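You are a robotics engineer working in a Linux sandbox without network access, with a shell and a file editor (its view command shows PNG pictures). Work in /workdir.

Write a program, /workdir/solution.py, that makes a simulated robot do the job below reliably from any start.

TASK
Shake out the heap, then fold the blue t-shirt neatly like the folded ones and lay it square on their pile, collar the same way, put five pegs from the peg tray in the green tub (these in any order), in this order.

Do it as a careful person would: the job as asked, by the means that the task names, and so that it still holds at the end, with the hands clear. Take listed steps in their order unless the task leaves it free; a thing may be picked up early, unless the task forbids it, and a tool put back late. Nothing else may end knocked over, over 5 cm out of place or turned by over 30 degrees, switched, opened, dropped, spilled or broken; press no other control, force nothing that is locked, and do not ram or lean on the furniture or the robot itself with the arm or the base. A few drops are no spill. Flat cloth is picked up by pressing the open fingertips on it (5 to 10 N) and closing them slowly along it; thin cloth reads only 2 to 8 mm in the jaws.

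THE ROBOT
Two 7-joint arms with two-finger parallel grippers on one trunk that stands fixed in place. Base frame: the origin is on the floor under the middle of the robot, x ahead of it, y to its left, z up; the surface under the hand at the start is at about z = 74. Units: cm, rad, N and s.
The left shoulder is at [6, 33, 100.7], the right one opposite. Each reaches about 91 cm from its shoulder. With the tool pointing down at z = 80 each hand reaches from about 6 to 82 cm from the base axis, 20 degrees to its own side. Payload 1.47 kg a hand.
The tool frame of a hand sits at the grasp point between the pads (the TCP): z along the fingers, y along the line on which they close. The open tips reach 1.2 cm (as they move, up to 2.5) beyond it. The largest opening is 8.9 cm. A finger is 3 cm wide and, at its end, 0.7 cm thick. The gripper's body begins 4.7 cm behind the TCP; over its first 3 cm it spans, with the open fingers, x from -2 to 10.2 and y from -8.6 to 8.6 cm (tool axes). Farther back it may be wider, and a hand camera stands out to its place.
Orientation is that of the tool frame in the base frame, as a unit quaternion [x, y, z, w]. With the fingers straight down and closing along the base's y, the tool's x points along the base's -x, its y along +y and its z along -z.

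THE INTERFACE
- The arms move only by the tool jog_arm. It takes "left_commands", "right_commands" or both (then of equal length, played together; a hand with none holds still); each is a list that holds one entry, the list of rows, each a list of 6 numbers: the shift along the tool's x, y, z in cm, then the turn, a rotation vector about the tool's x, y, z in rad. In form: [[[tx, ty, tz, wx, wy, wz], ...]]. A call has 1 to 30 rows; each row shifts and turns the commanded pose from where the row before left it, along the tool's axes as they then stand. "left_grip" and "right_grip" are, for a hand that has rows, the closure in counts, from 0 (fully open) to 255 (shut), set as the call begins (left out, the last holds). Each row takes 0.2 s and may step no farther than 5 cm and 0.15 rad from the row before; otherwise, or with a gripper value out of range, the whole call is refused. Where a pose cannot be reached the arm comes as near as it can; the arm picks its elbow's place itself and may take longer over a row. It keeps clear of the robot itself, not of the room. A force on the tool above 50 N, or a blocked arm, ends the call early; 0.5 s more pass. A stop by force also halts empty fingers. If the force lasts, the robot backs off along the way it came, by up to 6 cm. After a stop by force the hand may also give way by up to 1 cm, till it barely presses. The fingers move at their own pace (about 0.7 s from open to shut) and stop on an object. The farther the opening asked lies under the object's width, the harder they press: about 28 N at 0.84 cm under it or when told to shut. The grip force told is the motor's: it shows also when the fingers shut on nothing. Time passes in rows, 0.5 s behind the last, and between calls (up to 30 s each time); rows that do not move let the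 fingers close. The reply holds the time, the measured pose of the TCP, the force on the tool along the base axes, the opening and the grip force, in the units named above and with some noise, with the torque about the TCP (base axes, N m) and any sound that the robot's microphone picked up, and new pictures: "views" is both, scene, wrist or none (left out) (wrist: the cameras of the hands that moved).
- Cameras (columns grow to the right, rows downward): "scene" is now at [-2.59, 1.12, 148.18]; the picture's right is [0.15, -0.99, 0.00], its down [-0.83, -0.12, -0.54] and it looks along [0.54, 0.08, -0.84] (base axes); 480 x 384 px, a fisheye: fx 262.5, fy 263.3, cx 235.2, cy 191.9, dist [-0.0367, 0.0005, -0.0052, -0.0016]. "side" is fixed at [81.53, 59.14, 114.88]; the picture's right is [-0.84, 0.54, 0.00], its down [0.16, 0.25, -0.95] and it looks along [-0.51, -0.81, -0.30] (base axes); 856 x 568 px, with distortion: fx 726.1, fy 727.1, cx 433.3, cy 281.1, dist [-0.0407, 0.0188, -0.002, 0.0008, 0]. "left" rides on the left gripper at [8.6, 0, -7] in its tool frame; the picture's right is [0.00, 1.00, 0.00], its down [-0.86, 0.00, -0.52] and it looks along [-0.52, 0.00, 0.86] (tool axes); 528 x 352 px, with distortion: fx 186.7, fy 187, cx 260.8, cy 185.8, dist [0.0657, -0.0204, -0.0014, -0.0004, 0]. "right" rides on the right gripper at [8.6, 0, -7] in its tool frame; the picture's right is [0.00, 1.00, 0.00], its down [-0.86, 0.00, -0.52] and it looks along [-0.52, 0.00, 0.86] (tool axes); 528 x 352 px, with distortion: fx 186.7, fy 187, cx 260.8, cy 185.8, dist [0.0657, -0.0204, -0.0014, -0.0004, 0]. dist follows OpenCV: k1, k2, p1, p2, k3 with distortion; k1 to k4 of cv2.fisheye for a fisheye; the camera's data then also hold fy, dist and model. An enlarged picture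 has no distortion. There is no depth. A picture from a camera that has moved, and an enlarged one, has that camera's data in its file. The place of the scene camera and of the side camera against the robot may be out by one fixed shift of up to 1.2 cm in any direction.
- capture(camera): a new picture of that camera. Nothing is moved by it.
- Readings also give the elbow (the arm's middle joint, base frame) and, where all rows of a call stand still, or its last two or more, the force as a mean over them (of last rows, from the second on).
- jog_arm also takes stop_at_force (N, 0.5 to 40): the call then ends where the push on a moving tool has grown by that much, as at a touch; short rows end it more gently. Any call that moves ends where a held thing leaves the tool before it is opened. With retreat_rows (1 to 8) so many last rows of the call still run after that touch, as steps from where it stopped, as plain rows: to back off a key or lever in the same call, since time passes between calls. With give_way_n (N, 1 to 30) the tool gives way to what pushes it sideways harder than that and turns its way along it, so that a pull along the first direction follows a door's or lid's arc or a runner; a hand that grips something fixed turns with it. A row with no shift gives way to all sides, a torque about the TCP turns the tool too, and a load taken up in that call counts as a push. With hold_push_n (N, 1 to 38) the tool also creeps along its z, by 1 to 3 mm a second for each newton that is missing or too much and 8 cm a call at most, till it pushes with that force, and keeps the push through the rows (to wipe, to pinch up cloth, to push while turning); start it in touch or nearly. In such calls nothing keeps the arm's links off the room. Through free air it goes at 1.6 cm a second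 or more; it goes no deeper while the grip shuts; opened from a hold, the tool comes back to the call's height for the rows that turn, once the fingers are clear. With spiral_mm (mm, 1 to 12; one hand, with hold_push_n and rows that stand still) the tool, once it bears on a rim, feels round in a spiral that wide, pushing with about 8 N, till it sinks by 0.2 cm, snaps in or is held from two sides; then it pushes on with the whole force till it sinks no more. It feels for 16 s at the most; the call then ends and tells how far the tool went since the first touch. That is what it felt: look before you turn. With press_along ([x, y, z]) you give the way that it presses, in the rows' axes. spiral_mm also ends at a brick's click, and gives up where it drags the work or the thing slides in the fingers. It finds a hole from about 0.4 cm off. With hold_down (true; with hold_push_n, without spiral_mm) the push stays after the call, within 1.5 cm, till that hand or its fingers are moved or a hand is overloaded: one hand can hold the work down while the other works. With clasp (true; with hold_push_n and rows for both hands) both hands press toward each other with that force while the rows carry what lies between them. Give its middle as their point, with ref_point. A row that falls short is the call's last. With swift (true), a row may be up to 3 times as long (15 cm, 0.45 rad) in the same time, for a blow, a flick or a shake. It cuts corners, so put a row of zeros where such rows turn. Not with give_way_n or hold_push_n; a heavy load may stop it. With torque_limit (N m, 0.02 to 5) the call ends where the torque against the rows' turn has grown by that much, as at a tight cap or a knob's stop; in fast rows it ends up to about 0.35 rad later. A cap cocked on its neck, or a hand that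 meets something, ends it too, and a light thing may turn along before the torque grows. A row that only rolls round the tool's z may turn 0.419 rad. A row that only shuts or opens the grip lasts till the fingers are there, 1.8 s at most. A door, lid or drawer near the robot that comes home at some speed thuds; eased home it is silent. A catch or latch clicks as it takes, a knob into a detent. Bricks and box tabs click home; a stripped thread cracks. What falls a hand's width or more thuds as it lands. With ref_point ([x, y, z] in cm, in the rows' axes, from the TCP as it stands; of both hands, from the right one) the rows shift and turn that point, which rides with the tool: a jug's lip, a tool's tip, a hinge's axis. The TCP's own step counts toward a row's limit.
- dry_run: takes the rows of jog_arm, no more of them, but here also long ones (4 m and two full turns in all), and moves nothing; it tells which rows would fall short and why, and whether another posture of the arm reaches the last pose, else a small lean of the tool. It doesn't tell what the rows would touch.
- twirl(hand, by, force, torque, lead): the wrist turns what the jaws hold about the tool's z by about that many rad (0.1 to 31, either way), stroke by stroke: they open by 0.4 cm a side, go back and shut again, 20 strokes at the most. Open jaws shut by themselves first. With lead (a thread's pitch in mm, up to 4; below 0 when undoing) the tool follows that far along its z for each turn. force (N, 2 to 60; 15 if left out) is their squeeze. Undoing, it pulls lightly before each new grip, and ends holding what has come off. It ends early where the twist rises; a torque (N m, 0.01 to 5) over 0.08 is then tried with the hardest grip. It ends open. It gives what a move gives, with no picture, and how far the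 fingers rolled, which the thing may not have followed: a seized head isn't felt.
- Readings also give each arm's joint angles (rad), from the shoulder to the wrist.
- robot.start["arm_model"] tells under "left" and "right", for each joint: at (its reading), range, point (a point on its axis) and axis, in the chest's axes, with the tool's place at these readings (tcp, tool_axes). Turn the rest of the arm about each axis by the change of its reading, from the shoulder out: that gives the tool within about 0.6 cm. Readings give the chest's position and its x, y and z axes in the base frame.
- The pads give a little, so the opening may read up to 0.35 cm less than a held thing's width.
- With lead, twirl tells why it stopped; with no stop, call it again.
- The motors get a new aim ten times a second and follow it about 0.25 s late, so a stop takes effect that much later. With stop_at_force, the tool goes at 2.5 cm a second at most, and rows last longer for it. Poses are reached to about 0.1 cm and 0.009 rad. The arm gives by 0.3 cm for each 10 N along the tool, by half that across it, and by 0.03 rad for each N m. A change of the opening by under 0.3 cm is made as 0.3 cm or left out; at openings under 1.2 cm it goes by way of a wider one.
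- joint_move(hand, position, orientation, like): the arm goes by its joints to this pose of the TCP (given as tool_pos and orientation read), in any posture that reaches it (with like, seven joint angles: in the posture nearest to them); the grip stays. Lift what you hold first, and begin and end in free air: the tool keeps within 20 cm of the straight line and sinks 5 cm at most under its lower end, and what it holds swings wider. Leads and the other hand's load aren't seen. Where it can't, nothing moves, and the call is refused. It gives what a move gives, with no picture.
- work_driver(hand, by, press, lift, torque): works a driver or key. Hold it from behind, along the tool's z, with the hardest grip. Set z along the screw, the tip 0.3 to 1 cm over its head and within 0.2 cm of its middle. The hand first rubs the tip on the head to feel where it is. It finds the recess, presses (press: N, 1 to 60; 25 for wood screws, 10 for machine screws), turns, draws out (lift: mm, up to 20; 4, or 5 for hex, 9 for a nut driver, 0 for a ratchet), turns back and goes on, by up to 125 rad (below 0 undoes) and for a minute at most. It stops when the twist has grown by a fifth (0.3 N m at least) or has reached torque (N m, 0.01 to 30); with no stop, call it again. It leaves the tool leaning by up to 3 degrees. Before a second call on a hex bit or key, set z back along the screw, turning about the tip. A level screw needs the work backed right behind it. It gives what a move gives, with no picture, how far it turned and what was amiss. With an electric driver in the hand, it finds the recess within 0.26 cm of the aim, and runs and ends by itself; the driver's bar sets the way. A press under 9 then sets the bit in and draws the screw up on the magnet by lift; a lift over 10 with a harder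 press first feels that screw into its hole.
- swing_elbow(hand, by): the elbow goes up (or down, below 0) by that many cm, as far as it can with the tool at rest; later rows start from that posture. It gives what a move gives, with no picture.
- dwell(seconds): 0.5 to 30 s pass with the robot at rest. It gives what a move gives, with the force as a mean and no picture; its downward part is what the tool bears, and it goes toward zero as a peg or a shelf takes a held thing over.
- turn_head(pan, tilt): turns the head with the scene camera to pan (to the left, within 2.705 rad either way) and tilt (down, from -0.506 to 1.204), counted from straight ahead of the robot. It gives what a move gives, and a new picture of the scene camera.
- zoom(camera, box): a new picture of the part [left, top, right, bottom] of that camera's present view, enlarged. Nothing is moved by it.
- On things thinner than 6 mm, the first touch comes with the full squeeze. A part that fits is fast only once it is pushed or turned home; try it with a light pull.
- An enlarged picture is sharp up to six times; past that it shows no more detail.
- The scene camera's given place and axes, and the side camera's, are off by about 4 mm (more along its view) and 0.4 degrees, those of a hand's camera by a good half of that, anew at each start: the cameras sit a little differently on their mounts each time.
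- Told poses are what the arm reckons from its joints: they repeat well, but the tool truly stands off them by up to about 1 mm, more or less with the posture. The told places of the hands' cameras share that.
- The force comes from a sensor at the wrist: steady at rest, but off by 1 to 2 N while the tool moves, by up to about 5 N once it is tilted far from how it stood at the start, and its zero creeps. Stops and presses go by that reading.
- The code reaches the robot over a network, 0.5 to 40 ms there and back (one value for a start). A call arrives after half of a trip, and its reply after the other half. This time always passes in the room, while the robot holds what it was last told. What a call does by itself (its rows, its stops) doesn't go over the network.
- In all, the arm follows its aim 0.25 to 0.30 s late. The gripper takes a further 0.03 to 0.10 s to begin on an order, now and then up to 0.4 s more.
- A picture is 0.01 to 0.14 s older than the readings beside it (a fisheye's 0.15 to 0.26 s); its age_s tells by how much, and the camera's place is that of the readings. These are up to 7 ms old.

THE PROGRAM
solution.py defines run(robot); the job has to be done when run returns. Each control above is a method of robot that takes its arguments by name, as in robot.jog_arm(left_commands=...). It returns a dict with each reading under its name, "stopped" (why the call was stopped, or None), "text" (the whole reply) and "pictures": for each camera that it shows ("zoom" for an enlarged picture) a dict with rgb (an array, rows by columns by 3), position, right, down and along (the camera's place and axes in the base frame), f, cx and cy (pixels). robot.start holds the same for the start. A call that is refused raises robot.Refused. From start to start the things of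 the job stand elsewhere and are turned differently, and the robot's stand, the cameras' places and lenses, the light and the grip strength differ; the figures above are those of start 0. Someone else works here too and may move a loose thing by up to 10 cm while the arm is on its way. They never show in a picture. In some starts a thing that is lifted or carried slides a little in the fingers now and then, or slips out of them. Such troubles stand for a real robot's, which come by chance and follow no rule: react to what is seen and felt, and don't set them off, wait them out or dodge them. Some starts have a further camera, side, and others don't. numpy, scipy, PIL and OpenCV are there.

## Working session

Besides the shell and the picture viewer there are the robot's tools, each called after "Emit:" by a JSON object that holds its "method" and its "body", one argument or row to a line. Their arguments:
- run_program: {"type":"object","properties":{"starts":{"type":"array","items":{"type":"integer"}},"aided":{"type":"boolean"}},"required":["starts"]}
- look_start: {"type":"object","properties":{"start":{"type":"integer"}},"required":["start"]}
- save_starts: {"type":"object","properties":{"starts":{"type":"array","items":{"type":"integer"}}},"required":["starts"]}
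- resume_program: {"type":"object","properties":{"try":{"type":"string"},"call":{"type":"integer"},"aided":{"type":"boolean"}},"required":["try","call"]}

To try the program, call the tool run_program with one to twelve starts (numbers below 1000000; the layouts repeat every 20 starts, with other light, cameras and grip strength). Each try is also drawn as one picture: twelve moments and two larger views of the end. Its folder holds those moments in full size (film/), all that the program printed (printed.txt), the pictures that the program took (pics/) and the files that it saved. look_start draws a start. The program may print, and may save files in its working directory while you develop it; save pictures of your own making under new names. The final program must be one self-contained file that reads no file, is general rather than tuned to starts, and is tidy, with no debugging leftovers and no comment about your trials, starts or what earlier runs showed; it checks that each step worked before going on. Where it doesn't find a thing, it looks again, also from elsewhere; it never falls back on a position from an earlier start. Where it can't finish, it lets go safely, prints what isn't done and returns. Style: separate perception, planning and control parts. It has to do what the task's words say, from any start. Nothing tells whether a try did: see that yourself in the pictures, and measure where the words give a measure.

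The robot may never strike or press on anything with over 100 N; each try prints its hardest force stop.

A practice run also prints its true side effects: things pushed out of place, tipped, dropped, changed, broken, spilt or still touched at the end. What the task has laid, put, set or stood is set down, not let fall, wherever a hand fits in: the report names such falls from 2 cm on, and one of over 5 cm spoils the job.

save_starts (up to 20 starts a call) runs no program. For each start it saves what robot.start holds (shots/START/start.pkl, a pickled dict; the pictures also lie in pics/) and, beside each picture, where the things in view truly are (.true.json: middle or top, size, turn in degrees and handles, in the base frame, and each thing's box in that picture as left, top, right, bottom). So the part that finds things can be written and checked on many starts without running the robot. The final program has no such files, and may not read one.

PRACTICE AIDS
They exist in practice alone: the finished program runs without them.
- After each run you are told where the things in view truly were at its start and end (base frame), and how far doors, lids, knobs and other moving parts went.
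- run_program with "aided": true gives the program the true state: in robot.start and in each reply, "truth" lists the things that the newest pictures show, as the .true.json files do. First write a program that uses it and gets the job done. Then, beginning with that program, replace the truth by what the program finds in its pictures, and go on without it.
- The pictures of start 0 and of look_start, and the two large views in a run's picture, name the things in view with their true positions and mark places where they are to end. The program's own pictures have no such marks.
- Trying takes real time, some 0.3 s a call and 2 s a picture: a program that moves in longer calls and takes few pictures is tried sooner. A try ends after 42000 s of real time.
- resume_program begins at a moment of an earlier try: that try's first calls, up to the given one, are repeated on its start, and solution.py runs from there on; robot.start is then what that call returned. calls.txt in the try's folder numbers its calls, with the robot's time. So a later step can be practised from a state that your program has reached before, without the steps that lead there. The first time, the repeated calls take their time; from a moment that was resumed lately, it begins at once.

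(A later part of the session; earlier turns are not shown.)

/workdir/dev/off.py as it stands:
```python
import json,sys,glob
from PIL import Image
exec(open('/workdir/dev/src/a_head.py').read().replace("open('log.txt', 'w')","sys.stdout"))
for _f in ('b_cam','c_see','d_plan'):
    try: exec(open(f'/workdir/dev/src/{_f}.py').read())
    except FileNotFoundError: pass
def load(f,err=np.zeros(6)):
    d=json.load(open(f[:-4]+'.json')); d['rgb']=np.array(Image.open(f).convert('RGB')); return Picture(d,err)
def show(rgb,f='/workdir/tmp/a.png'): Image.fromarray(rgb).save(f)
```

Emit:
{"method": "run_program", "body": {
  "starts": [40,44,46,47,48,49,54,57,43,50,58,59],
  "aided": true
}}

```text
start 40: the program ran to its end; ended at 531 s after 302 calls; force stops 0; side effects: none; picture: runs/038_start40/film.png
truly, at the start (base frame, cm): blue t-shirt middle [56.3, 10.2, 78.4], its own corners (two of the hem, then the upper outer ends) [[65.8, 11.1, 74.5], [55.3, 8.3, 74.2], [64.3, 22.8, 75.1], [63.3, 4.2, 74.1]], the middle of its top edge [45.4, 13.3, 74.5], 12% lying open; peg middle [40.6, -37.0, 75.3], turned -94.0 degrees; tub top [56.5, -30.6, 74.4], turned -90.0 degrees; peg middle [40.5, -25.0, 75.3], turned -84.0 degrees; peg middle [42.2, -33.0, 75.3], turned -86.0 degrees; peg middle [41.3, -29.0, 75.3], turned -93.0 degrees; peg middle [41.5, -41.0, 75.3], turned -87.0 degrees; peg tray middle [41.4, -33.0, 74.6], turned -89.0 degrees; green tub middle [56.5, -30.6, 77.0], turned -90.0 degrees
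truly, at the end (base frame, cm): blue t-shirt middle [48.3, 58.8, 79.7], its own corners (two of the hem, then the upper outer ends) [[61.8, 59.3, 78.6], [58.4, 46.2, 80.0], [54.1, 63.4, 79.3], [49.4, 55.2, 79.1]], the middle of its top edge [67.1, 56.9, 78.9], 28% lying open; peg middle [56.6, -34.0, 75.2], turned -96.0 degrees; tub top [56.5, -30.6, 74.4], turned -90.0 degrees; peg middle [56.5, -27.9, 75.2], turned -90.0 degrees; peg middle [56.6, -30.1, 75.2], turned -90.0 degrees; peg middle [56.8, -32.1, 75.1], turned 4.0 degrees; peg middle [56.4, -29.5, 76.8], turned -91.0 degrees; folded t-shirt middle [49.5, 58.5, 77.4], turned -95.0 degrees; peg tray middle [41.4, -33.0, 74.6], turned -89.0 degrees; folded t-shirt middle [50.7, 58.0, 75.4], turned -95.0 degrees; green tub middle [56.5, -30.6, 77.0], turned -90.0 degrees; linen tray middle [49.9, 58.5, 74.6], turned -95.0 degrees

start 44: the program ran to its end; ended at 565 s after 314 calls; force stops 0; side effects: none; picture: runs/038_start44/film.png
truly, at the start (base frame, cm): blue t-shirt middle [56.3, 15.1, 78.4], its own corners (two of the hem, then the upper outer ends) [[65.8, 16.0, 74.5], [55.3, 13.3, 74.2], [64.3, 27.8, 75.1], [63.3, 9.2, 74.1]], the middle of its top edge [45.4, 18.3, 74.5], 12% lying open; peg middle [40.8, -26.9, 75.3], turned -85.0 degrees; tub top [57.5, -28.2, 74.4], turned -84.0 degrees; peg middle [39.9, -23.0, 75.3], turned -92.0 degrees; peg middle [40.2, -35.0, 75.3], turned -86.0 degrees; peg middle [39.3, -31.0, 75.3], turned -93.0 degrees; peg middle [39.0, -19.0, 75.3], turned -83.0 degrees; peg tray middle [40.0, -27.0, 74.6], turned -88.0 degrees; green tub middle [57.5, -28.2, 77.0], turned -84.0 degrees
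truly, at the end (base frame, cm): blue t-shirt middle [47.8, 61.5, 79.7], its own corners (two of the hem, then the upper outer ends) [[59.9, 66.3, 78.6], [61.2, 55.4, 79.3], [48.7, 65.2, 79.8], [51.6, 58.7, 79.4]], the middle of its top edge [66.9, 60.1, 78.6], 29% lying open; peg middle [57.8, -31.5, 75.2], turned -87.0 degrees; tub top [57.5, -28.2, 74.4], turned -84.0 degrees; peg middle [57.2, -24.9, 75.2], turned -81.0 degrees; peg middle [57.7, -27.8, 75.2], turned -84.0 degrees; peg middle [57.9, -29.7, 75.1], turned 10.0 degrees; peg middle [57.2, -26.3, 76.3], turned -85.0 degrees; peg tray middle [40.0, -27.0, 74.6], turned -88.0 degrees; folded t-shirt middle [49.1, 61.6, 77.4], turned -89.0 degrees; green tub middle [57.5, -28.2, 77.0], turned -84.0 degrees; folded t-shirt middle [50.3, 62.0, 75.4], turned -90.0 degrees; linen tray middle [49.5, 61.7, 74.6], turned -89.0 degrees

start 46: the program ran to its end; ended at 533 s after 297 calls; force stops 0; side effects: none; picture: runs/038_start46/film.png
truly, at the start (base frame, cm): blue t-shirt middle [51.3, 5.2, 78.4], its own corners (two of the hem, then the upper outer ends) [[60.8, 6.1, 74.5], [50.3, 3.3, 74.2], [59.3, 17.8, 75.1], [58.3, -0.8, 74.1]], the middle of its top edge [40.4, 8.3, 74.5], 12% lying open; peg middle [33.0, -31.1, 75.3], turned 81.0 degrees; tub top [52.6, -37.7, 74.4], turned -86.0 degrees; peg middle [32.9, -39.2, 75.3], turned 83.0 degrees; peg middle [33.0, -35.1, 75.3], turned 74.0 degrees; peg middle [35.4, -23.4, 75.3], turned 80.0 degrees; peg middle [35.4, -27.5, 75.3], turned 73.0 degrees; green tub middle [52.6, -37.7, 77.0], turned -86.0 degrees; peg tray middle [33.8, -31.2, 74.6], turned 78.0 degrees
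truly, at the end (base frame, cm): blue t-shirt middle [46.6, 54.1, 79.7], its own corners (two of the hem, then the upper outer ends) [[59.5, 56.0, 78.6], [55.8, 42.1, 80.3], [53.2, 58.9, 79.5], [47.9, 56.0, 78.9]], the middle of its top edge [65.6, 53.9, 78.8], 28% lying open; peg middle [52.7, -41.4, 75.2], turned 98.0 degrees; tub top [52.6, -37.7, 74.4], turned -86.0 degrees; peg middle [52.4, -34.2, 75.2], turned 93.0 degrees; peg middle [52.7, -38.0, 75.2], turned 94.0 degrees; peg middle [52.7, -39.8, 75.2], turned 95.0 degrees; peg middle [52.3, -36.2, 75.1], turned -179.0 degrees; folded t-shirt middle [48.3, 54.2, 77.4], turned -92.0 degrees; folded t-shirt middle [49.6, 54.1, 75.4], turned -92.0 degrees; green tub middle [52.6, -37.7, 77.0], turned -86.0 degrees; peg tray middle [33.8, -31.2, 74.6], turned 78.0 degrees; linen tray middle [48.7, 54.3, 74.6], turned -92.0 degrees

start 47: the program ran to its end; ended at 549 s after 306 calls; force stops 0; side effects: none; picture: runs/038_start47/film.png
truly, at the start (base frame, cm): blue t-shirt middle [51.3, 5.2, 78.4], its own corners (two of the hem, then the upper outer ends) [[60.8, 6.1, 74.5], [50.3, 3.3, 74.2], [59.3, 17.8, 75.1], [58.3, -0.8, 74.1]], the middle of its top edge [40.4, 8.3, 74.5], 12% lying open; peg middle [32.7, -45.8, 75.3], turned -84.0 degrees; tub top [49.8, -33.6, 74.4], turned -105.0 degrees; peg middle [31.6, -41.8, 75.3], turned -91.0 degrees; peg middle [30.9, -29.9, 75.3], turned -81.0 degrees; peg middle [33.0, -37.7, 75.3], turned -83.0 degrees; peg middle [31.9, -33.8, 75.3], turned -90.0 degrees; green tub middle [49.8, -33.6, 77.0], turned -105.0 degrees; peg tray middle [32.2, -37.8, 74.6], turned -86.0 degrees
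truly, at the end (base frame, cm): blue t-shirt middle [49.9, 52.1, 79.7], its own corners (two of the hem, then the upper outer ends) [[61.2, 54.0, 79.3], [60.4, 40.2, 80.2], [55.7, 56.7, 79.3], [53.2, 49.2, 78.5]], the middle of its top edge [69.0, 51.3, 78.8], 28% lying open; peg middle [49.0, -36.5, 75.2], turned -107.0 degrees; tub top [49.8, -33.6, 74.4], turned -105.0 degrees; peg middle [50.6, -30.5, 75.2], turned -101.0 degrees; peg middle [50.4, -33.1, 75.2], turned -107.0 degrees; peg middle [50.0, -34.6, 75.1], turned -19.0 degrees; peg middle [50.2, -31.7, 76.5], turned -106.0 degrees; folded t-shirt middle [51.6, 52.1, 77.4], turned -89.0 degrees; green tub middle [49.8, -33.6, 77.0], turned -105.0 degrees; folded t-shirt middle [52.7, 52.4, 75.4], turned -90.0 degrees; linen tray middle [51.9, 52.2, 74.6], turned -89.0 degrees; peg tray middle [32.2, -37.8, 74.6], turned -86.0 degrees

start 48: the program ran to its end; ended at 544 s after 300 calls; force stops 0; side effects: none; picture: runs/038_start48/film.png
truly, at the start (base frame, cm): blue t-shirt middle [56.3, 10.2, 78.4], its own corners (two of the hem, then the upper outer ends) [[65.8, 11.1, 74.5], [55.3, 8.3, 74.2], [64.3, 22.8, 75.1], [63.3, 4.2, 74.1]], the middle of its top edge [45.4, 13.3, 74.5], 12% lying open; peg middle [41.1, -33.0, 75.3], turned -88.0 degrees; tub top [59.4, -32.5, 74.4], turned -83.0 degrees; peg middle [40.4, -29.0, 75.3], turned -95.0 degrees; peg middle [39.7, -25.0, 75.3], turned -86.0 degrees; peg middle [40.2, -41.0, 75.3], turned -89.0 degrees; peg middle [39.5, -37.0, 75.3], turned -96.0 degrees; peg tray middle [40.3, -33.0, 74.6], turned -91.0 degrees; green tub middle [59.4, -32.5, 77.0], turned -83.0 degrees
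truly, at the end (base frame, cm): blue t-shirt middle [48.3, 57.8, 79.7], its own corners (two of the hem, then the upper outer ends) [[62.3, 59.6, 78.6], [55.7, 44.1, 80.4], [52.9, 60.2, 80.2], [49.7, 54.8, 78.5]], the middle of its top edge [67.1, 55.8, 78.8], 28% lying open; peg middle [59.6, -35.5, 75.2], turned -89.0 degrees; tub top [59.4, -32.4, 74.4], turned -83.0 degrees; peg middle [58.9, -28.9, 75.2], turned -81.0 degrees; peg middle [59.6, -31.8, 75.2], turned -80.0 degrees; peg middle [59.9, -33.3, 75.2], turned -83.0 degrees; peg middle [59.0, -30.3, 76.3], turned -85.0 degrees; folded t-shirt middle [49.5, 58.3, 77.4], turned -95.0 degrees; peg tray middle [40.3, -33.0, 74.6], turned -91.0 degrees; folded t-shirt middle [50.7, 57.8, 75.4], turned -96.0 degrees; linen tray middle [49.9, 58.3, 74.6], turned -95.0 degrees; green tub middle [59.4, -32.4, 77.0], turned -83.0 degrees

start 49: the program ran to its end; ended at 609 s after 347 calls; force stops 0; side effects: none; picture: runs/038_start49/film.png
truly, at the start (base frame, cm): blue t-shirt middle [56.3, 15.1, 78.4], its own corners (two of the hem, then the upper outer ends) [[65.8, 16.0, 74.5], [55.3, 13.3, 74.2], [64.3, 27.8, 75.1], [63.3, 9.2, 74.1]], the middle of its top edge [45.4, 18.3, 74.5], 12% lying open; peg middle [39.9, -36.3, 75.3], turned -76.0 degrees; tub top [56.7, -28.7, 74.4], turned -89.0 degrees; peg middle [39.0, -28.3, 75.3], turned -75.0 degrees; peg middle [37.4, -24.6, 75.3], turned -82.0 degrees; peg middle [38.2, -32.6, 75.3], turned -83.0 degrees; peg middle [35.7, -20.9, 75.3], turned -73.0 degrees; green tub middle [56.7, -28.7, 77.0], turned -89.0 degrees; peg tray middle [38.2, -28.5, 74.6], turned -78.0 degrees
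truly, at the end (base frame, cm): blue t-shirt middle [48.0, 61.2, 79.7], its own corners (two of the hem, then the upper outer ends) [[60.9, 63.0, 78.5], [59.1, 48.1, 80.5], [51.9, 64.4, 80.0], [52.0, 62.2, 78.5]], the middle of its top edge [66.7, 58.9, 78.7], 28% lying open; peg middle [56.8, -31.5, 75.2], turned -92.0 degrees; tub top [56.7, -28.7, 74.4], turned -89.0 degrees; peg middle [56.7, -24.4, 75.2], turned -85.0 degrees; peg middle [56.8, -28.5, 75.2], turned -85.0 degrees; peg middle [56.5, -30.0, 75.2], turned -88.0 degrees; peg middle [56.9, -26.3, 75.1], turned -173.0 degrees; peg tray middle [38.2, -28.5, 74.6], turned -78.0 degrees; folded t-shirt middle [50.6, 62.2, 77.4], turned -98.0 degrees; green tub middle [56.7, -28.7, 77.0], turned -89.0 degrees; folded t-shirt middle [51.8, 61.5, 75.4], turned -98.0 degrees; linen tray middle [51.0, 62.2, 74.6], turned -98.0 degrees
Not done: the fingers did not get hold of the cloth

start 54: the program ran to its end; ended at 552 s after 297 calls; force stops 0; side effects: none; picture: runs/038_start54/film.png
truly, at the start (base frame, cm): blue t-shirt middle [56.3, 15.1, 78.4], its own corners (two of the hem, then the upper outer ends) [[65.8, 16.0, 74.5], [55.3, 13.3, 74.2], [64.3, 27.8, 75.1], [63.3, 9.2, 74.1]], the middle of its top edge [45.4, 18.3, 74.5], 12% lying open; peg middle [35.2, -25.1, 75.3], turned -98.0 degrees; tub top [53.9, -26.2, 74.4], turned -70.0 degrees; peg middle [36.4, -17.1, 75.3], turned -97.0 degrees; peg middle [37.0, -21.1, 75.3], turned -90.0 degrees; peg middle [35.8, -13.1, 75.3], turned -88.0 degrees; peg middle [35.9, -29.1, 75.3], turned -91.0 degrees; green tub middle [53.9, -26.2, 77.0], turned -70.0 degrees; peg tray middle [36.2, -21.1, 74.6],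 turned -93.0 degrees
truly, at the end (base frame, cm): blue t-shirt middle [57.4, 63.7, 79.7], its own corners (two of the hem, then the upper outer ends) [[70.9, 64.4, 78.6], [67.6, 51.2, 81.1], [63.7, 66.0, 79.3], [58.2, 62.0, 78.5]], the middle of its top edge [75.8, 63.2, 78.7], 28% lying open; peg middle [55.2, -29.0, 75.2], turned -72.0 degrees; tub top [53.9, -26.2, 74.4], turned -70.0 degrees; peg middle [53.0, -23.2, 75.2], turned -69.0 degrees; peg middle [54.0, -25.4, 75.2], turned -71.0 degrees; peg middle [54.7, -27.3, 75.1], turned 18.0 degrees; peg middle [53.6, -25.0, 76.8], turned -70.0 degrees; green tub middle [53.9, -26.2, 77.0], turned -70.0 degrees; peg tray middle [36.2, -21.1, 74.6], turned -93.0 degrees; folded t-shirt middle [58.8, 63.6, 77.4], turned -93.0 degrees; folded t-shirt middle [60.1, 63.4, 75.4], turned -93.0 degrees; linen tray middle [59.1, 63.8, 74.6], turned -93.0 degrees

start 57: the program ran to its end; ended at 533 s after 297 calls; force stops 0; side effects: none; picture: runs/038_start57/film.png
truly, at the start (base frame, cm): blue t-shirt middle [51.3, 15.1, 78.4], its own corners (two of the hem, then the upper outer ends) [[60.8, 16.0, 74.5], [50.3, 13.3, 74.2], [59.3, 27.8, 75.1], [58.3, 9.2, 74.1]], the middle of its top edge [40.4, 18.3, 74.5], 12% lying open; peg middle [34.7, -27.2, 75.3], turned -81.0 degrees; tub top [54.0, -22.9, 74.4], turned -84.0 degrees; peg middle [32.3, -19.4, 75.3], turned -79.0 degrees; peg middle [34.7, -35.2, 75.3], turned -82.0 degrees; peg middle [33.5, -31.3, 75.3], turned -89.0 degrees; peg middle [33.5, -23.3, 75.3], turned -88.0 degrees; peg tray middle [33.9, -27.3, 74.6], turned -84.0 degrees; green tub middle [54.0, -22.9, 77.0], turned -84.0 degrees
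truly, at the end (base frame, cm): blue t-shirt middle [48.8, 61.6, 79.8], its own corners (two of the hem, then the upper outer ends) [[62.4, 63.8, 78.6], [59.8, 49.0, 80.8], [51.5, 63.8, 80.2], [49.0, 58.0, 78.9]], the middle of its top edge [67.3, 61.8, 79.0], 27% lying open; peg middle [54.3, -26.7, 75.2], turned -98.0 degrees; tub top [54.0, -22.9, 74.4], turned -84.0 degrees; peg middle [53.6, -18.4, 75.2], turned -80.0 degrees; peg middle [54.4, -22.4, 75.2], turned -84.0 degrees; peg middle [54.3, -24.0, 75.1], turned 5.0 degrees; peg middle [54.1, -20.2, 75.1], turned -168.0 degrees; peg tray middle [33.9, -27.3, 74.6], turned -84.0 degrees; folded t-shirt middle [50.3, 62.5, 77.4], turned -94.0 degrees; green tub middle [54.0, -22.9, 77.0], turned -84.0 degrees; folded t-shirt middle [51.5, 62.0, 75.4], turned -94.0 degrees; linen tray middle [50.6, 62.4, 74.6], turned -94.0 degrees

start 43: the program ran to its end; ended at 551 s after 303 calls; force stops 0; side effects: none; picture: runs/038_start43/film.png
truly, at the start (base frame, cm): blue t-shirt middle [54.7, 4.7, 78.4], its own corners (two of the hem, then the upper outer ends) [[45.2, 3.8, 74.5], [55.7, 6.5, 74.2], [46.7, -8.0, 75.1], [47.7, 10.6, 74.1]], the middle of its top edge [65.6, 1.5, 74.5], 12% lying open; peg middle [38.4, -34.8, 75.3], turned 98.0 degrees; tub top [61.2, -34.2, 74.4], turned -84.0 degrees; peg middle [39.5, -42.8, 75.3], turned 99.0 degrees; peg middle [41.2, -46.5, 75.3], turned 108.0 degrees; peg middle [37.8, -39.1, 75.3], turned 106.0 degrees; peg middle [36.7, -31.1, 75.3], turned 105.0 degrees; peg tray middle [38.6, -38.9, 74.6], turned 103.0 degrees
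truly, at the end (base frame, cm): blue t-shirt middle [56.3, 46.5, 79.7], its own corners (two of the hem, then the upper outer ends) [[69.2, 49.8, 78.6], [70.0, 39.1, 80.0], [61.0, 51.1, 79.2], [58.0, 43.8, 79.0]], the middle of its top edge [74.6, 48.4, 78.6], 28% lying open; peg middle [61.6, -37.1, 75.2], turned 99.0 degrees; tub top [61.2, -34.2, 74.4], turned -84.0 degrees; peg middle [61.0, -30.8, 75.2], turned 94.0 degrees; peg middle [61.4, -33.4, 75.2], turned 94.0 degrees; peg middle [61.1, -35.3, 75.1], turned 1.0 degrees; peg middle [61.0, -32.8, 76.8], turned 95.0 degrees; folded t-shirt middle [57.7, 47.2, 77.4], turned -86.0 degrees; peg tray middle [38.6, -38.9, 74.6], turned 103.0 degrees; folded t-shirt middle [58.8, 47.9, 75.4], turned -86.0 degrees; linen tray middle [58.1, 47.3, 74.6], turned -86.0 degrees; green tub middle [61.2, -34.2, 77.0], turned -84.0 degrees

start 50: the program ran to its end; ended at 521 s after 292 calls; force stops 1, the hardest at 50 N; side effects: none; picture: runs/038_start50/film.png
truly, at the start (base frame, cm): blue t-shirt middle [49.7, 14.7, 78.4], its own corners (two of the hem, then the upper outer ends) [[40.2, 13.8, 74.5], [50.7, 16.5, 74.2], [41.7, 2.0, 75.1], [42.7, 20.6, 74.1]], the middle of its top edge [60.6, 11.5, 74.5], 12% lying open; peg middle [34.1, -40.5, 75.3], turned -90.0 degrees; tub top [52.4, -30.8, 74.4], turned -91.0 degrees; peg middle [35.2, -32.5, 75.3], turned -89.0 degrees; peg middle [33.4, -36.5, 75.3], turned -97.0 degrees; peg middle [34.5, -28.5, 75.3], turned -96.0 degrees; peg middle [33.9, -24.5, 75.3], turned -87.0 degrees; peg tray middle [34.4, -32.5, 74.6], turned -92.0 degrees; green tub middle [52.4, -30.8, 77.0], turned -91.0 degrees
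truly, at the end (base frame, cm): blue t-shirt middle [43.9, 57.6, 79.8], its own corners (two of the hem, then the upper outer ends) [[56.4, 60.1, 78.6], [54.2, 45.3, 80.6], [51.4, 61.1, 79.3], [46.3, 55.4, 78.6]], the middle of its top edge [62.9, 57.7, 78.6], 28% lying open; peg middle [52.3, -33.7, 75.2], turned -92.0 degrees; tub top [52.4, -30.8, 74.4], turned -91.0 degrees; peg middle [52.3, -27.7, 75.2], turned -88.0 degrees; peg middle [52.4, -29.8, 75.2], turned -80.0 degrees; peg middle [52.8, -31.9, 75.2], turned -90.0 degrees; peg middle [52.1, -29.3, 76.8], turned -89.0 degrees; folded t-shirt middle [44.7, 57.5, 77.4], turned -88.0 degrees; green tub middle [52.4, -30.8, 77.0], turned -91.0 degrees; folded t-shirt middle [45.8, 58.0, 75.4], turned -88.0 degrees; peg tray middle [34.4, -32.5, 74.6], turned -92.0 degrees; linen tray middle [45.1, 57.6, 74.6], turned -88.0 degrees

start 58: the program ran to its end; ended at 529 s after 293 calls; force stops 0; side effects: none; picture: runs/038_start58/film.png
truly, at the start (base frame, cm): blue t-shirt middle [49.7, 14.7, 78.4], its own corners (two of the hem, then the upper outer ends) [[40.2, 13.8, 74.5], [50.7, 16.5, 74.2], [41.7, 2.0, 75.1], [42.7, 20.6, 74.1]], the middle of its top edge [60.6, 11.5, 74.5], 12% lying open; peg middle [30.2, -30.6, 75.3], turned 112.0 degrees; tub top [53.0, -32.7, 74.4], turned -97.0 degrees; peg middle [32.3, -34.1, 75.3], turned 105.0 degrees; peg middle [32.1, -38.4, 75.3], turned 113.0 degrees; peg middle [34.2, -41.9, 75.3], turned 106.0 degrees; peg middle [36.3, -45.4, 75.3], turned 115.0 degrees; peg tray middle [32.9, -38.1, 74.6], turned 110.0 degrees; green tub middle [53.0, -32.7, 77.0], turned -97.0 degrees
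truly, at the end (base frame, cm): blue t-shirt middle [45.2, 58.4, 79.6], its own corners (two of the hem, then the upper outer ends) [[58.5, 60.5, 78.6], [56.1, 45.4, 80.3], [51.4, 60.1, 79.2], [44.5, 59.1, 78.5]], the middle of its top edge [64.6, 58.9, 78.7], 29% lying open; peg middle [52.4, -36.0, 75.2], turned 87.0 degrees; tub top [53.0, -32.7, 74.4], turned -97.0 degrees; peg middle [53.4, -29.7, 75.2], turned 80.0 degrees; peg middle [53.0, -32.5, 75.2], turned 82.0 degrees; peg middle [52.3, -34.2, 75.1], turned -6.0 degrees; peg middle [53.0, -31.1, 76.4], turned 86.0 degrees; folded t-shirt middle [46.7, 58.6, 77.4], turned -92.0 degrees; green tub middle [53.0, -32.7, 77.0], turned -97.0 degrees; folded t-shirt middle [47.9, 58.5, 75.4], turned -93.0 degrees; peg tray middle [32.9, -38.1, 74.6], turned 110.0 degrees; linen tray middle [47.1, 58.7, 74.6], turned -92.0 degrees

start 59: the program ran to its end; ended at 525 s after 297 calls; force stops 0; side effects: none; picture: runs/038_start59/film.png
truly, at the start (base frame, cm): blue t-shirt middle [49.7, 14.7, 78.4], its own corners (two of the hem, then the upper outer ends) [[40.2, 13.8, 74.5], [50.7, 16.5, 74.2], [41.7, 2.0, 75.1], [42.7, 20.6, 74.1]], the middle of its top edge [60.6, 11.5, 74.5], 12% lying open; peg middle [31.3, -35.7, 75.3], turned -92.0 degrees; tub top [48.8, -32.5, 74.4], turned -94.0 degrees; peg middle [32.7, -31.7, 75.3], turned -84.0 degrees; peg middle [32.3, -39.7, 75.3], turned -85.0 degrees; peg middle [31.7, -27.7, 75.3], turned -91.0 degrees; peg middle [30.7, -23.8, 75.3], turned -82.0 degrees; peg tray middle [31.9, -31.7, 74.6], turned -87.0 degrees; green tub middle [48.8, -32.5, 77.0], turned -94.0 degrees
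truly, at the end (base frame, cm): blue t-shirt middle [44.3, 57.4, 79.6], its own corners (two of the hem, then the upper outer ends) [[57.1, 59.0, 78.6], [54.6, 44.8, 80.7], [50.5, 61.3, 79.3], [45.8, 55.6, 78.7]], the middle of its top edge [63.4, 56.4, 78.7], 28% lying open; peg middle [48.7, -35.6, 75.2], turned -96.0 degrees; tub top [48.8, -32.5, 74.4], turned -94.0 degrees; peg middle [49.3, -27.8, 75.2], turned -93.0 degrees; peg middle [49.1, -32.1, 75.2], turned -86.0 degrees; peg middle [49.0, -33.8, 75.2], turned -97.0 degrees; peg middle [48.9, -29.6, 75.1], turned 177.0 degrees; folded t-shirt middle [46.0, 57.7, 77.4], turned -92.0 degrees; green tub middle [48.8, -32.5, 77.0], turned -94.0 degrees; folded t-shirt middle [47.3, 57.6, 75.4], turned -92.0 degrees; peg tray middle [31.9, -31.7, 74.6], turned -87.0 degrees; linen tray middle [46.4, 57.7, 74.6], turned -92.0 degrees
```

```bash
cd /workdir; cp -r dev/src dev/src_v6; cp solution.py tmp/solution_v6.py; for k in 40 44 46 47 48 49 54 57 43 50 58 59; do echo "== $k $(tail -2 runs/038_start$k/log.txt | head -1 | cut -c1-30)"; grep -E "VARIANT|next|not the hem|no room|right edge|packet <|STACK|beyond end|AMISS|TROUBLE|STOPPED|REFUSED|SHORT|MISS|Traceback|DEV|False" runs/038_start$k/log.txt | grep -v "'name'" | sed -E 's/ L \[.*//; s/ left \[.*//' | cut -c1-150; done
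```

```text
== 40 [302 531.2s 5662] end L [ 42. 
VARIANT 0
   next sleeve keeper left None span 63.86 first True
   next HEM keeper None None span 62.59 first False
   FACING 0.0081 truth front False
   right edge [8.65, 0.07]
   packet <[54.8  8.6] -0.0 [36.3 25.2]> collar [36.7  5.6] gap 0.52
   packet <[54.8  8.6] -0.0 [36.3 25.2]> collar [36.7  5.6] gap 0.5
      beyond end,left,right [ 0.9  0.6 -0.6]
      beyond end,left,right [ 0.5  0.6 -0.8]
   STACK scoop 0.0291 [ 9.6 -1. ] beyond 0.89 height 2.85
== 44 [314 564.9s 5829] end L [ 42. 
VARIANT 0
   next sleeve keeper left None span 70.14 first True
   next HEM keeper None None span 61.43 first False
   FACING 0.0062 truth front False
   MISS ['left']
   right edge [9.8, -0.03]
   packet <[56.5  9.5] -0.0 [37.4 21.4]> collar [37.9  8.5] gap 1.33
   packet <[56.5  9.4] -0.0 [37.4 21.4]> collar [37.9  8.4] gap 1.4
      beyond end,left,right [1.  0.7 0.5]
      beyond end,left,right [0.3 0.7 0. ]
   STACK scoop 0.0297 [9.1 1.5] beyond 1.01 height 3.9
== 46 [297 532.9s 5637] end L [ 42.1
VARIANT 0
   next sleeve keeper left None span 65.08 first True
   next HEM keeper None None span 60.46 first False
   FACING 0.0075 truth front False
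   right edge [10.6, 0.03]
   packet <[51.6  2.5] 2.3 [36.7 22.5]> collar [33.3  1.2] gap 1.28
   packet <[51.6  2.5] 2.2 [36.7 22.5]> collar [33.3  1.2] gap 1.33
      beyond end,left,right [ 0.7 -0.2  0.2]
      beyond end,left,right [1.2 0.1 0.1]
   STACK scoop 0.0360 [9.9 0. ] beyond 1.19 height 2.7
== 47 [306 549.5s 5880] end L [ 42. 
VARIANT 1
   next sleeve keeper left left span 72.16 first True
   next HEM keeper None right span 63.54 first False
   FACING 0.0066 truth front False
   right edge [9.14, 0.02]
   packet <[50.7  2.5] 0.8 [36.6 24.9]> collar [32.4 -0.9] gap 1.11
   packet <[50.7  2.5] 1.0 [36.6 24.9]> collar [32.4 -0.8] gap 1.14
      beyond end,left,right [ 0.9 -0.1  0.2]
      beyond end,left,right [ 0.7  0.2 -0.3]
   STACK scoop 0.0320 [8.6 0.5] beyond 0.86 height 2.55
== 48 [300 544.1s 5745] end L [ 42.1
VARIANT 1
   next sleeve keeper left None span 63.67 first True
   next HEM keeper None None span 64.45 first False
   FACING 0.0067 truth front False
   right edge [9.7, 0.07]
   packet <[57.   7.4] -1.7 [36.2 26. ]> collar [38.9  4.9] gap 0.88
   packet <[57.   7.4] -1.7 [36.2 26. ]> collar [38.8  4.8] gap 0.92
      beyond end,left,right [0.8 0.2 0.8]
      beyond end,left,right [-0.2  0.   0.7]
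   STACK scoop 0.0320 [ 9.4 -0.5] beyond 0.79 height 3.0
== 49 [347 608.8s 5302] end L [ 42.1
VARIANT 1
   next HEM keeper left None span 62.64 first True
   FACING 0.0069 truth front False
   right edge [9.9, 0.07]
   packet <[52.3  8.6] -7.4 [36.6 25.7]> collar [33.9  8.3] gap 1.6
   packet <[52.3  8.6] -7.4 [36.6 25.8]> collar [33.9  8.3] gap 1.6
      beyond end,left,right [ 0.4 -0.9  0.7]
      beyond end,left,right [ 0.5 -0.9  2.4]
   STACK scoop 0.0313 [9.8 0. ] beyond 2.38 height 3.45
AMISS the shirt does not lie square on the pile
   MISS ['left']
   MISS ['left']
   MISS ['left']
TROUBLE the fingers did not get hold of the cloth
   MISS ['left']
   MISS ['left']
   MISS ['left']
TROUBLE the fingers did not get hold of the cloth
   MISS ['left']
   MISS ['left']
   MISS ['left']
TROUBLE the fingers did not get hold of the cloth
   MISS ['left']
   MISS ['left']
   MISS ['left']
TROUBLE the fingers did not get hold of the cloth
== 54 [297 552.3s 5850] end L [ 42. 
VARIANT 0
   next sleeve keeper left left span 66.02 first True
   next HEM keeper None None span 61.38 first False
   FACING 0.0090 truth front False
   right edge [9.34, 0.04]
   packet <[53.   8.3] 0.3 [35.7 25.6]> collar [35.3  5.6] gap 1.31
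   packet <[53.1  8.3] 0.3 [35.7 25.6]> collar [35.3  5.7] gap 1.22
      beyond end,left,right [0.4 0.7 0. ]
      beyond end,left,right [ 0.5  0.6 -0. ]
   STACK scoop 0.0343 [ 9.5 -1. ] beyond 0.72 height 2.85
== 57 [297 533.3s 5526] end L [ 42.1
VARIANT 0
   next sleeve keeper left None span 68.51 first True
   next HEM keeper None None span 62.71 first False
   FACING 0.0073 truth front False
   right edge [10.1, 0.06]
   packet <[54.  10.6] -4.1 [36.3 28.1]> collar [35.8  8.6] gap 1.51
   packet <[53.9 10.6] -4.2 [36.2 28.1]> collar [35.7  8.5] gap 1.52
      beyond end,left,right [ 0.7 -0.2  0.7]
      beyond end,left,right [ 0.5 -0.3  0.7]
   STACK scoop 0.0310 [ 9.8 -1. ] beyond 0.73 height 2.55
== 43 [301 550.6s 5731] end L [ 42. 
VARIANT 0
   next sleeve keeper left left span 69.14 first True
   next HEM keeper None None span 61.4 first False
   FACING 0.0067 truth front False
   right edge [10.45, -0.02]
   packet <[54.9 -1.8] -0.9 [36.7 24.7]> collar [36.5 -3.1] gap 0.91
   packet <[54.9 -1.7] -1.1 [36.7 24.8]> collar [36.5 -3.1] gap 0.94
   REFUSED
   REFUSED
      beyond end,left,right [ 1.4 -0.1  0.1]
      beyond end,left,right [ 0.4 -0.1 -0.1]
   STACK scoop 0.0287 [ 9.3 -0.5] beyond 1.36 height 3.15
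== 50 [292 521.4s 5531] end L [ 42. 
VARIANT 1
   next sleeve keeper left left span 63.66 first True
   next HEM keeper None None span 59.39 first False
   STOPPED jog_arm stopped in row 1 (right hand): the held thing left the tool; the commanded pose is now the measured one
   FACING 0.0072 truth front False
   right edge [8.78, 0.04]
   packet <[53.2  5.2] 1.0 [36.4 25.1]> collar [35.1  2.8] gap 1.0
   packet <[53.2  5.3] 0.7 [36.4 25.2]> collar [35.1  2.7] gap 1.13
      beyond end,left,right [ 1.6  0.6 -0.1]
      beyond end,left,right [-0.3  0.6 -0.2]
   STACK scoop 0.0360 [ 8.7 -0.5] beyond 1.59 height 3.3
== 58 [293 528.5s 5955] end L [ 42. 
VARIANT 0
   next sleeve keeper left left span 62.99 first True
   next HEM keeper None None span 58.41 first False
   FACING 0.0079 truth front False
   right edge [11.49, 0.03]
   packet <[51.3  9. ] 1.1 [36.9 27.3]> collar [33.   6.9] gap 0.77
   packet <[51.3  9. ] 1.1 [36.8 27.3]> collar [33.   6.7] gap 0.77
      beyond end,left,right [1.3 0.6 0.9]
      beyond end,left,right [1.  0.9 0.9]
   STACK scoop 0.0364 [ 9.4 -2. ] beyond 1.26 height 2.85
== 59 [297 524.5s 5597] end L [ 42.1
VARIANT 0
   next sleeve keeper left left span 68.27 first True
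   next HEM keeper None None span 61.95 first False
   FACING 0.0067 truth front False
   right edge [9.76, 0.05]
   packet <[52.4  8.4] -2.4 [36.8 25.2]> collar [33.9  5.9] gap 1.11
   packet <[52.4  8.4] -2.7 [36.7 25.2]> collar [34.  6.] gap 1.15
      beyond end,left,right [0.6 0.1 0.2]
      beyond end,left,right [0.3 0.3 0.1]
   STACK scoop 0.0286 [9.3 0.5] beyond 0.57 height 2.85
```

```bash
cd /workdir; cat tmp/x1.py; python3 tmp/x1.py 038 released 40 44 46 47 48 49 54 57 43 50 58 59
```

```text
# top views of the stack from the left wrist camera: run tag starts...
exec(open('/workdir/dev/off.py').read()); exec(open('/workdir/dev/runs.py').read())
import os
run,tag=sys.argv[1:3]; ims=[]
for k in sys.argv[3:]:
    d=f'/workdir/runs/{run}_start{k}'; T=open(d+'/log.txt').read()
    calls=[l.split() for l in open(d+'/calls.txt')]
    pc=[int(c[0]) for c in calls if len(c)>3 and c[3] in('capture','turn_head','zoom')]
    pics=[f for f in sorted(glob.glob(d+'/pics/*.png')) if not os.path.basename(f).startswith('000')]
    for m in re.finditer(r'\[(\d+) [\d.]+s \d+\] '+tag+' L',T):
        w=int(m[1]); v=nums(re.findall(r'   pile <(.*?)>',T[:m.start()])[-1]); pile=Box(v[:2],np.radians(v[2]),v[3:])
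        fs=[f for c,f in zip(pc,pics) if c<w and f.endswith('left.png')][-2:]
        for f in fs:
            P=load(f); g=np.stack(np.meshgrid(np.arange(24,-24,-0.125),np.arange(20,-20,-0.125),indexing='ij'),-1)
            im=np.ascontiguousarray(P.sample(at_height(pile.at(g[...,0],g[...,1]),80.3))); im=(255*(im/255.)**0.6).astype(np.uint8)
            px=lambda u,v:(int((20-v)*8),int((24-u)*8))
            cv2.rectangle(im,px(*pile.size/2),px(*-pile.size/2),(255,0,0),1); cv2.line(im,px(24,0),px(14,0),(255,0,0),1)
            cv2.putText(im,f's{k} {tag}',(3,378),0,0.45,(255,255,0),1); ims.append(im)
sheet(ims,6)
```

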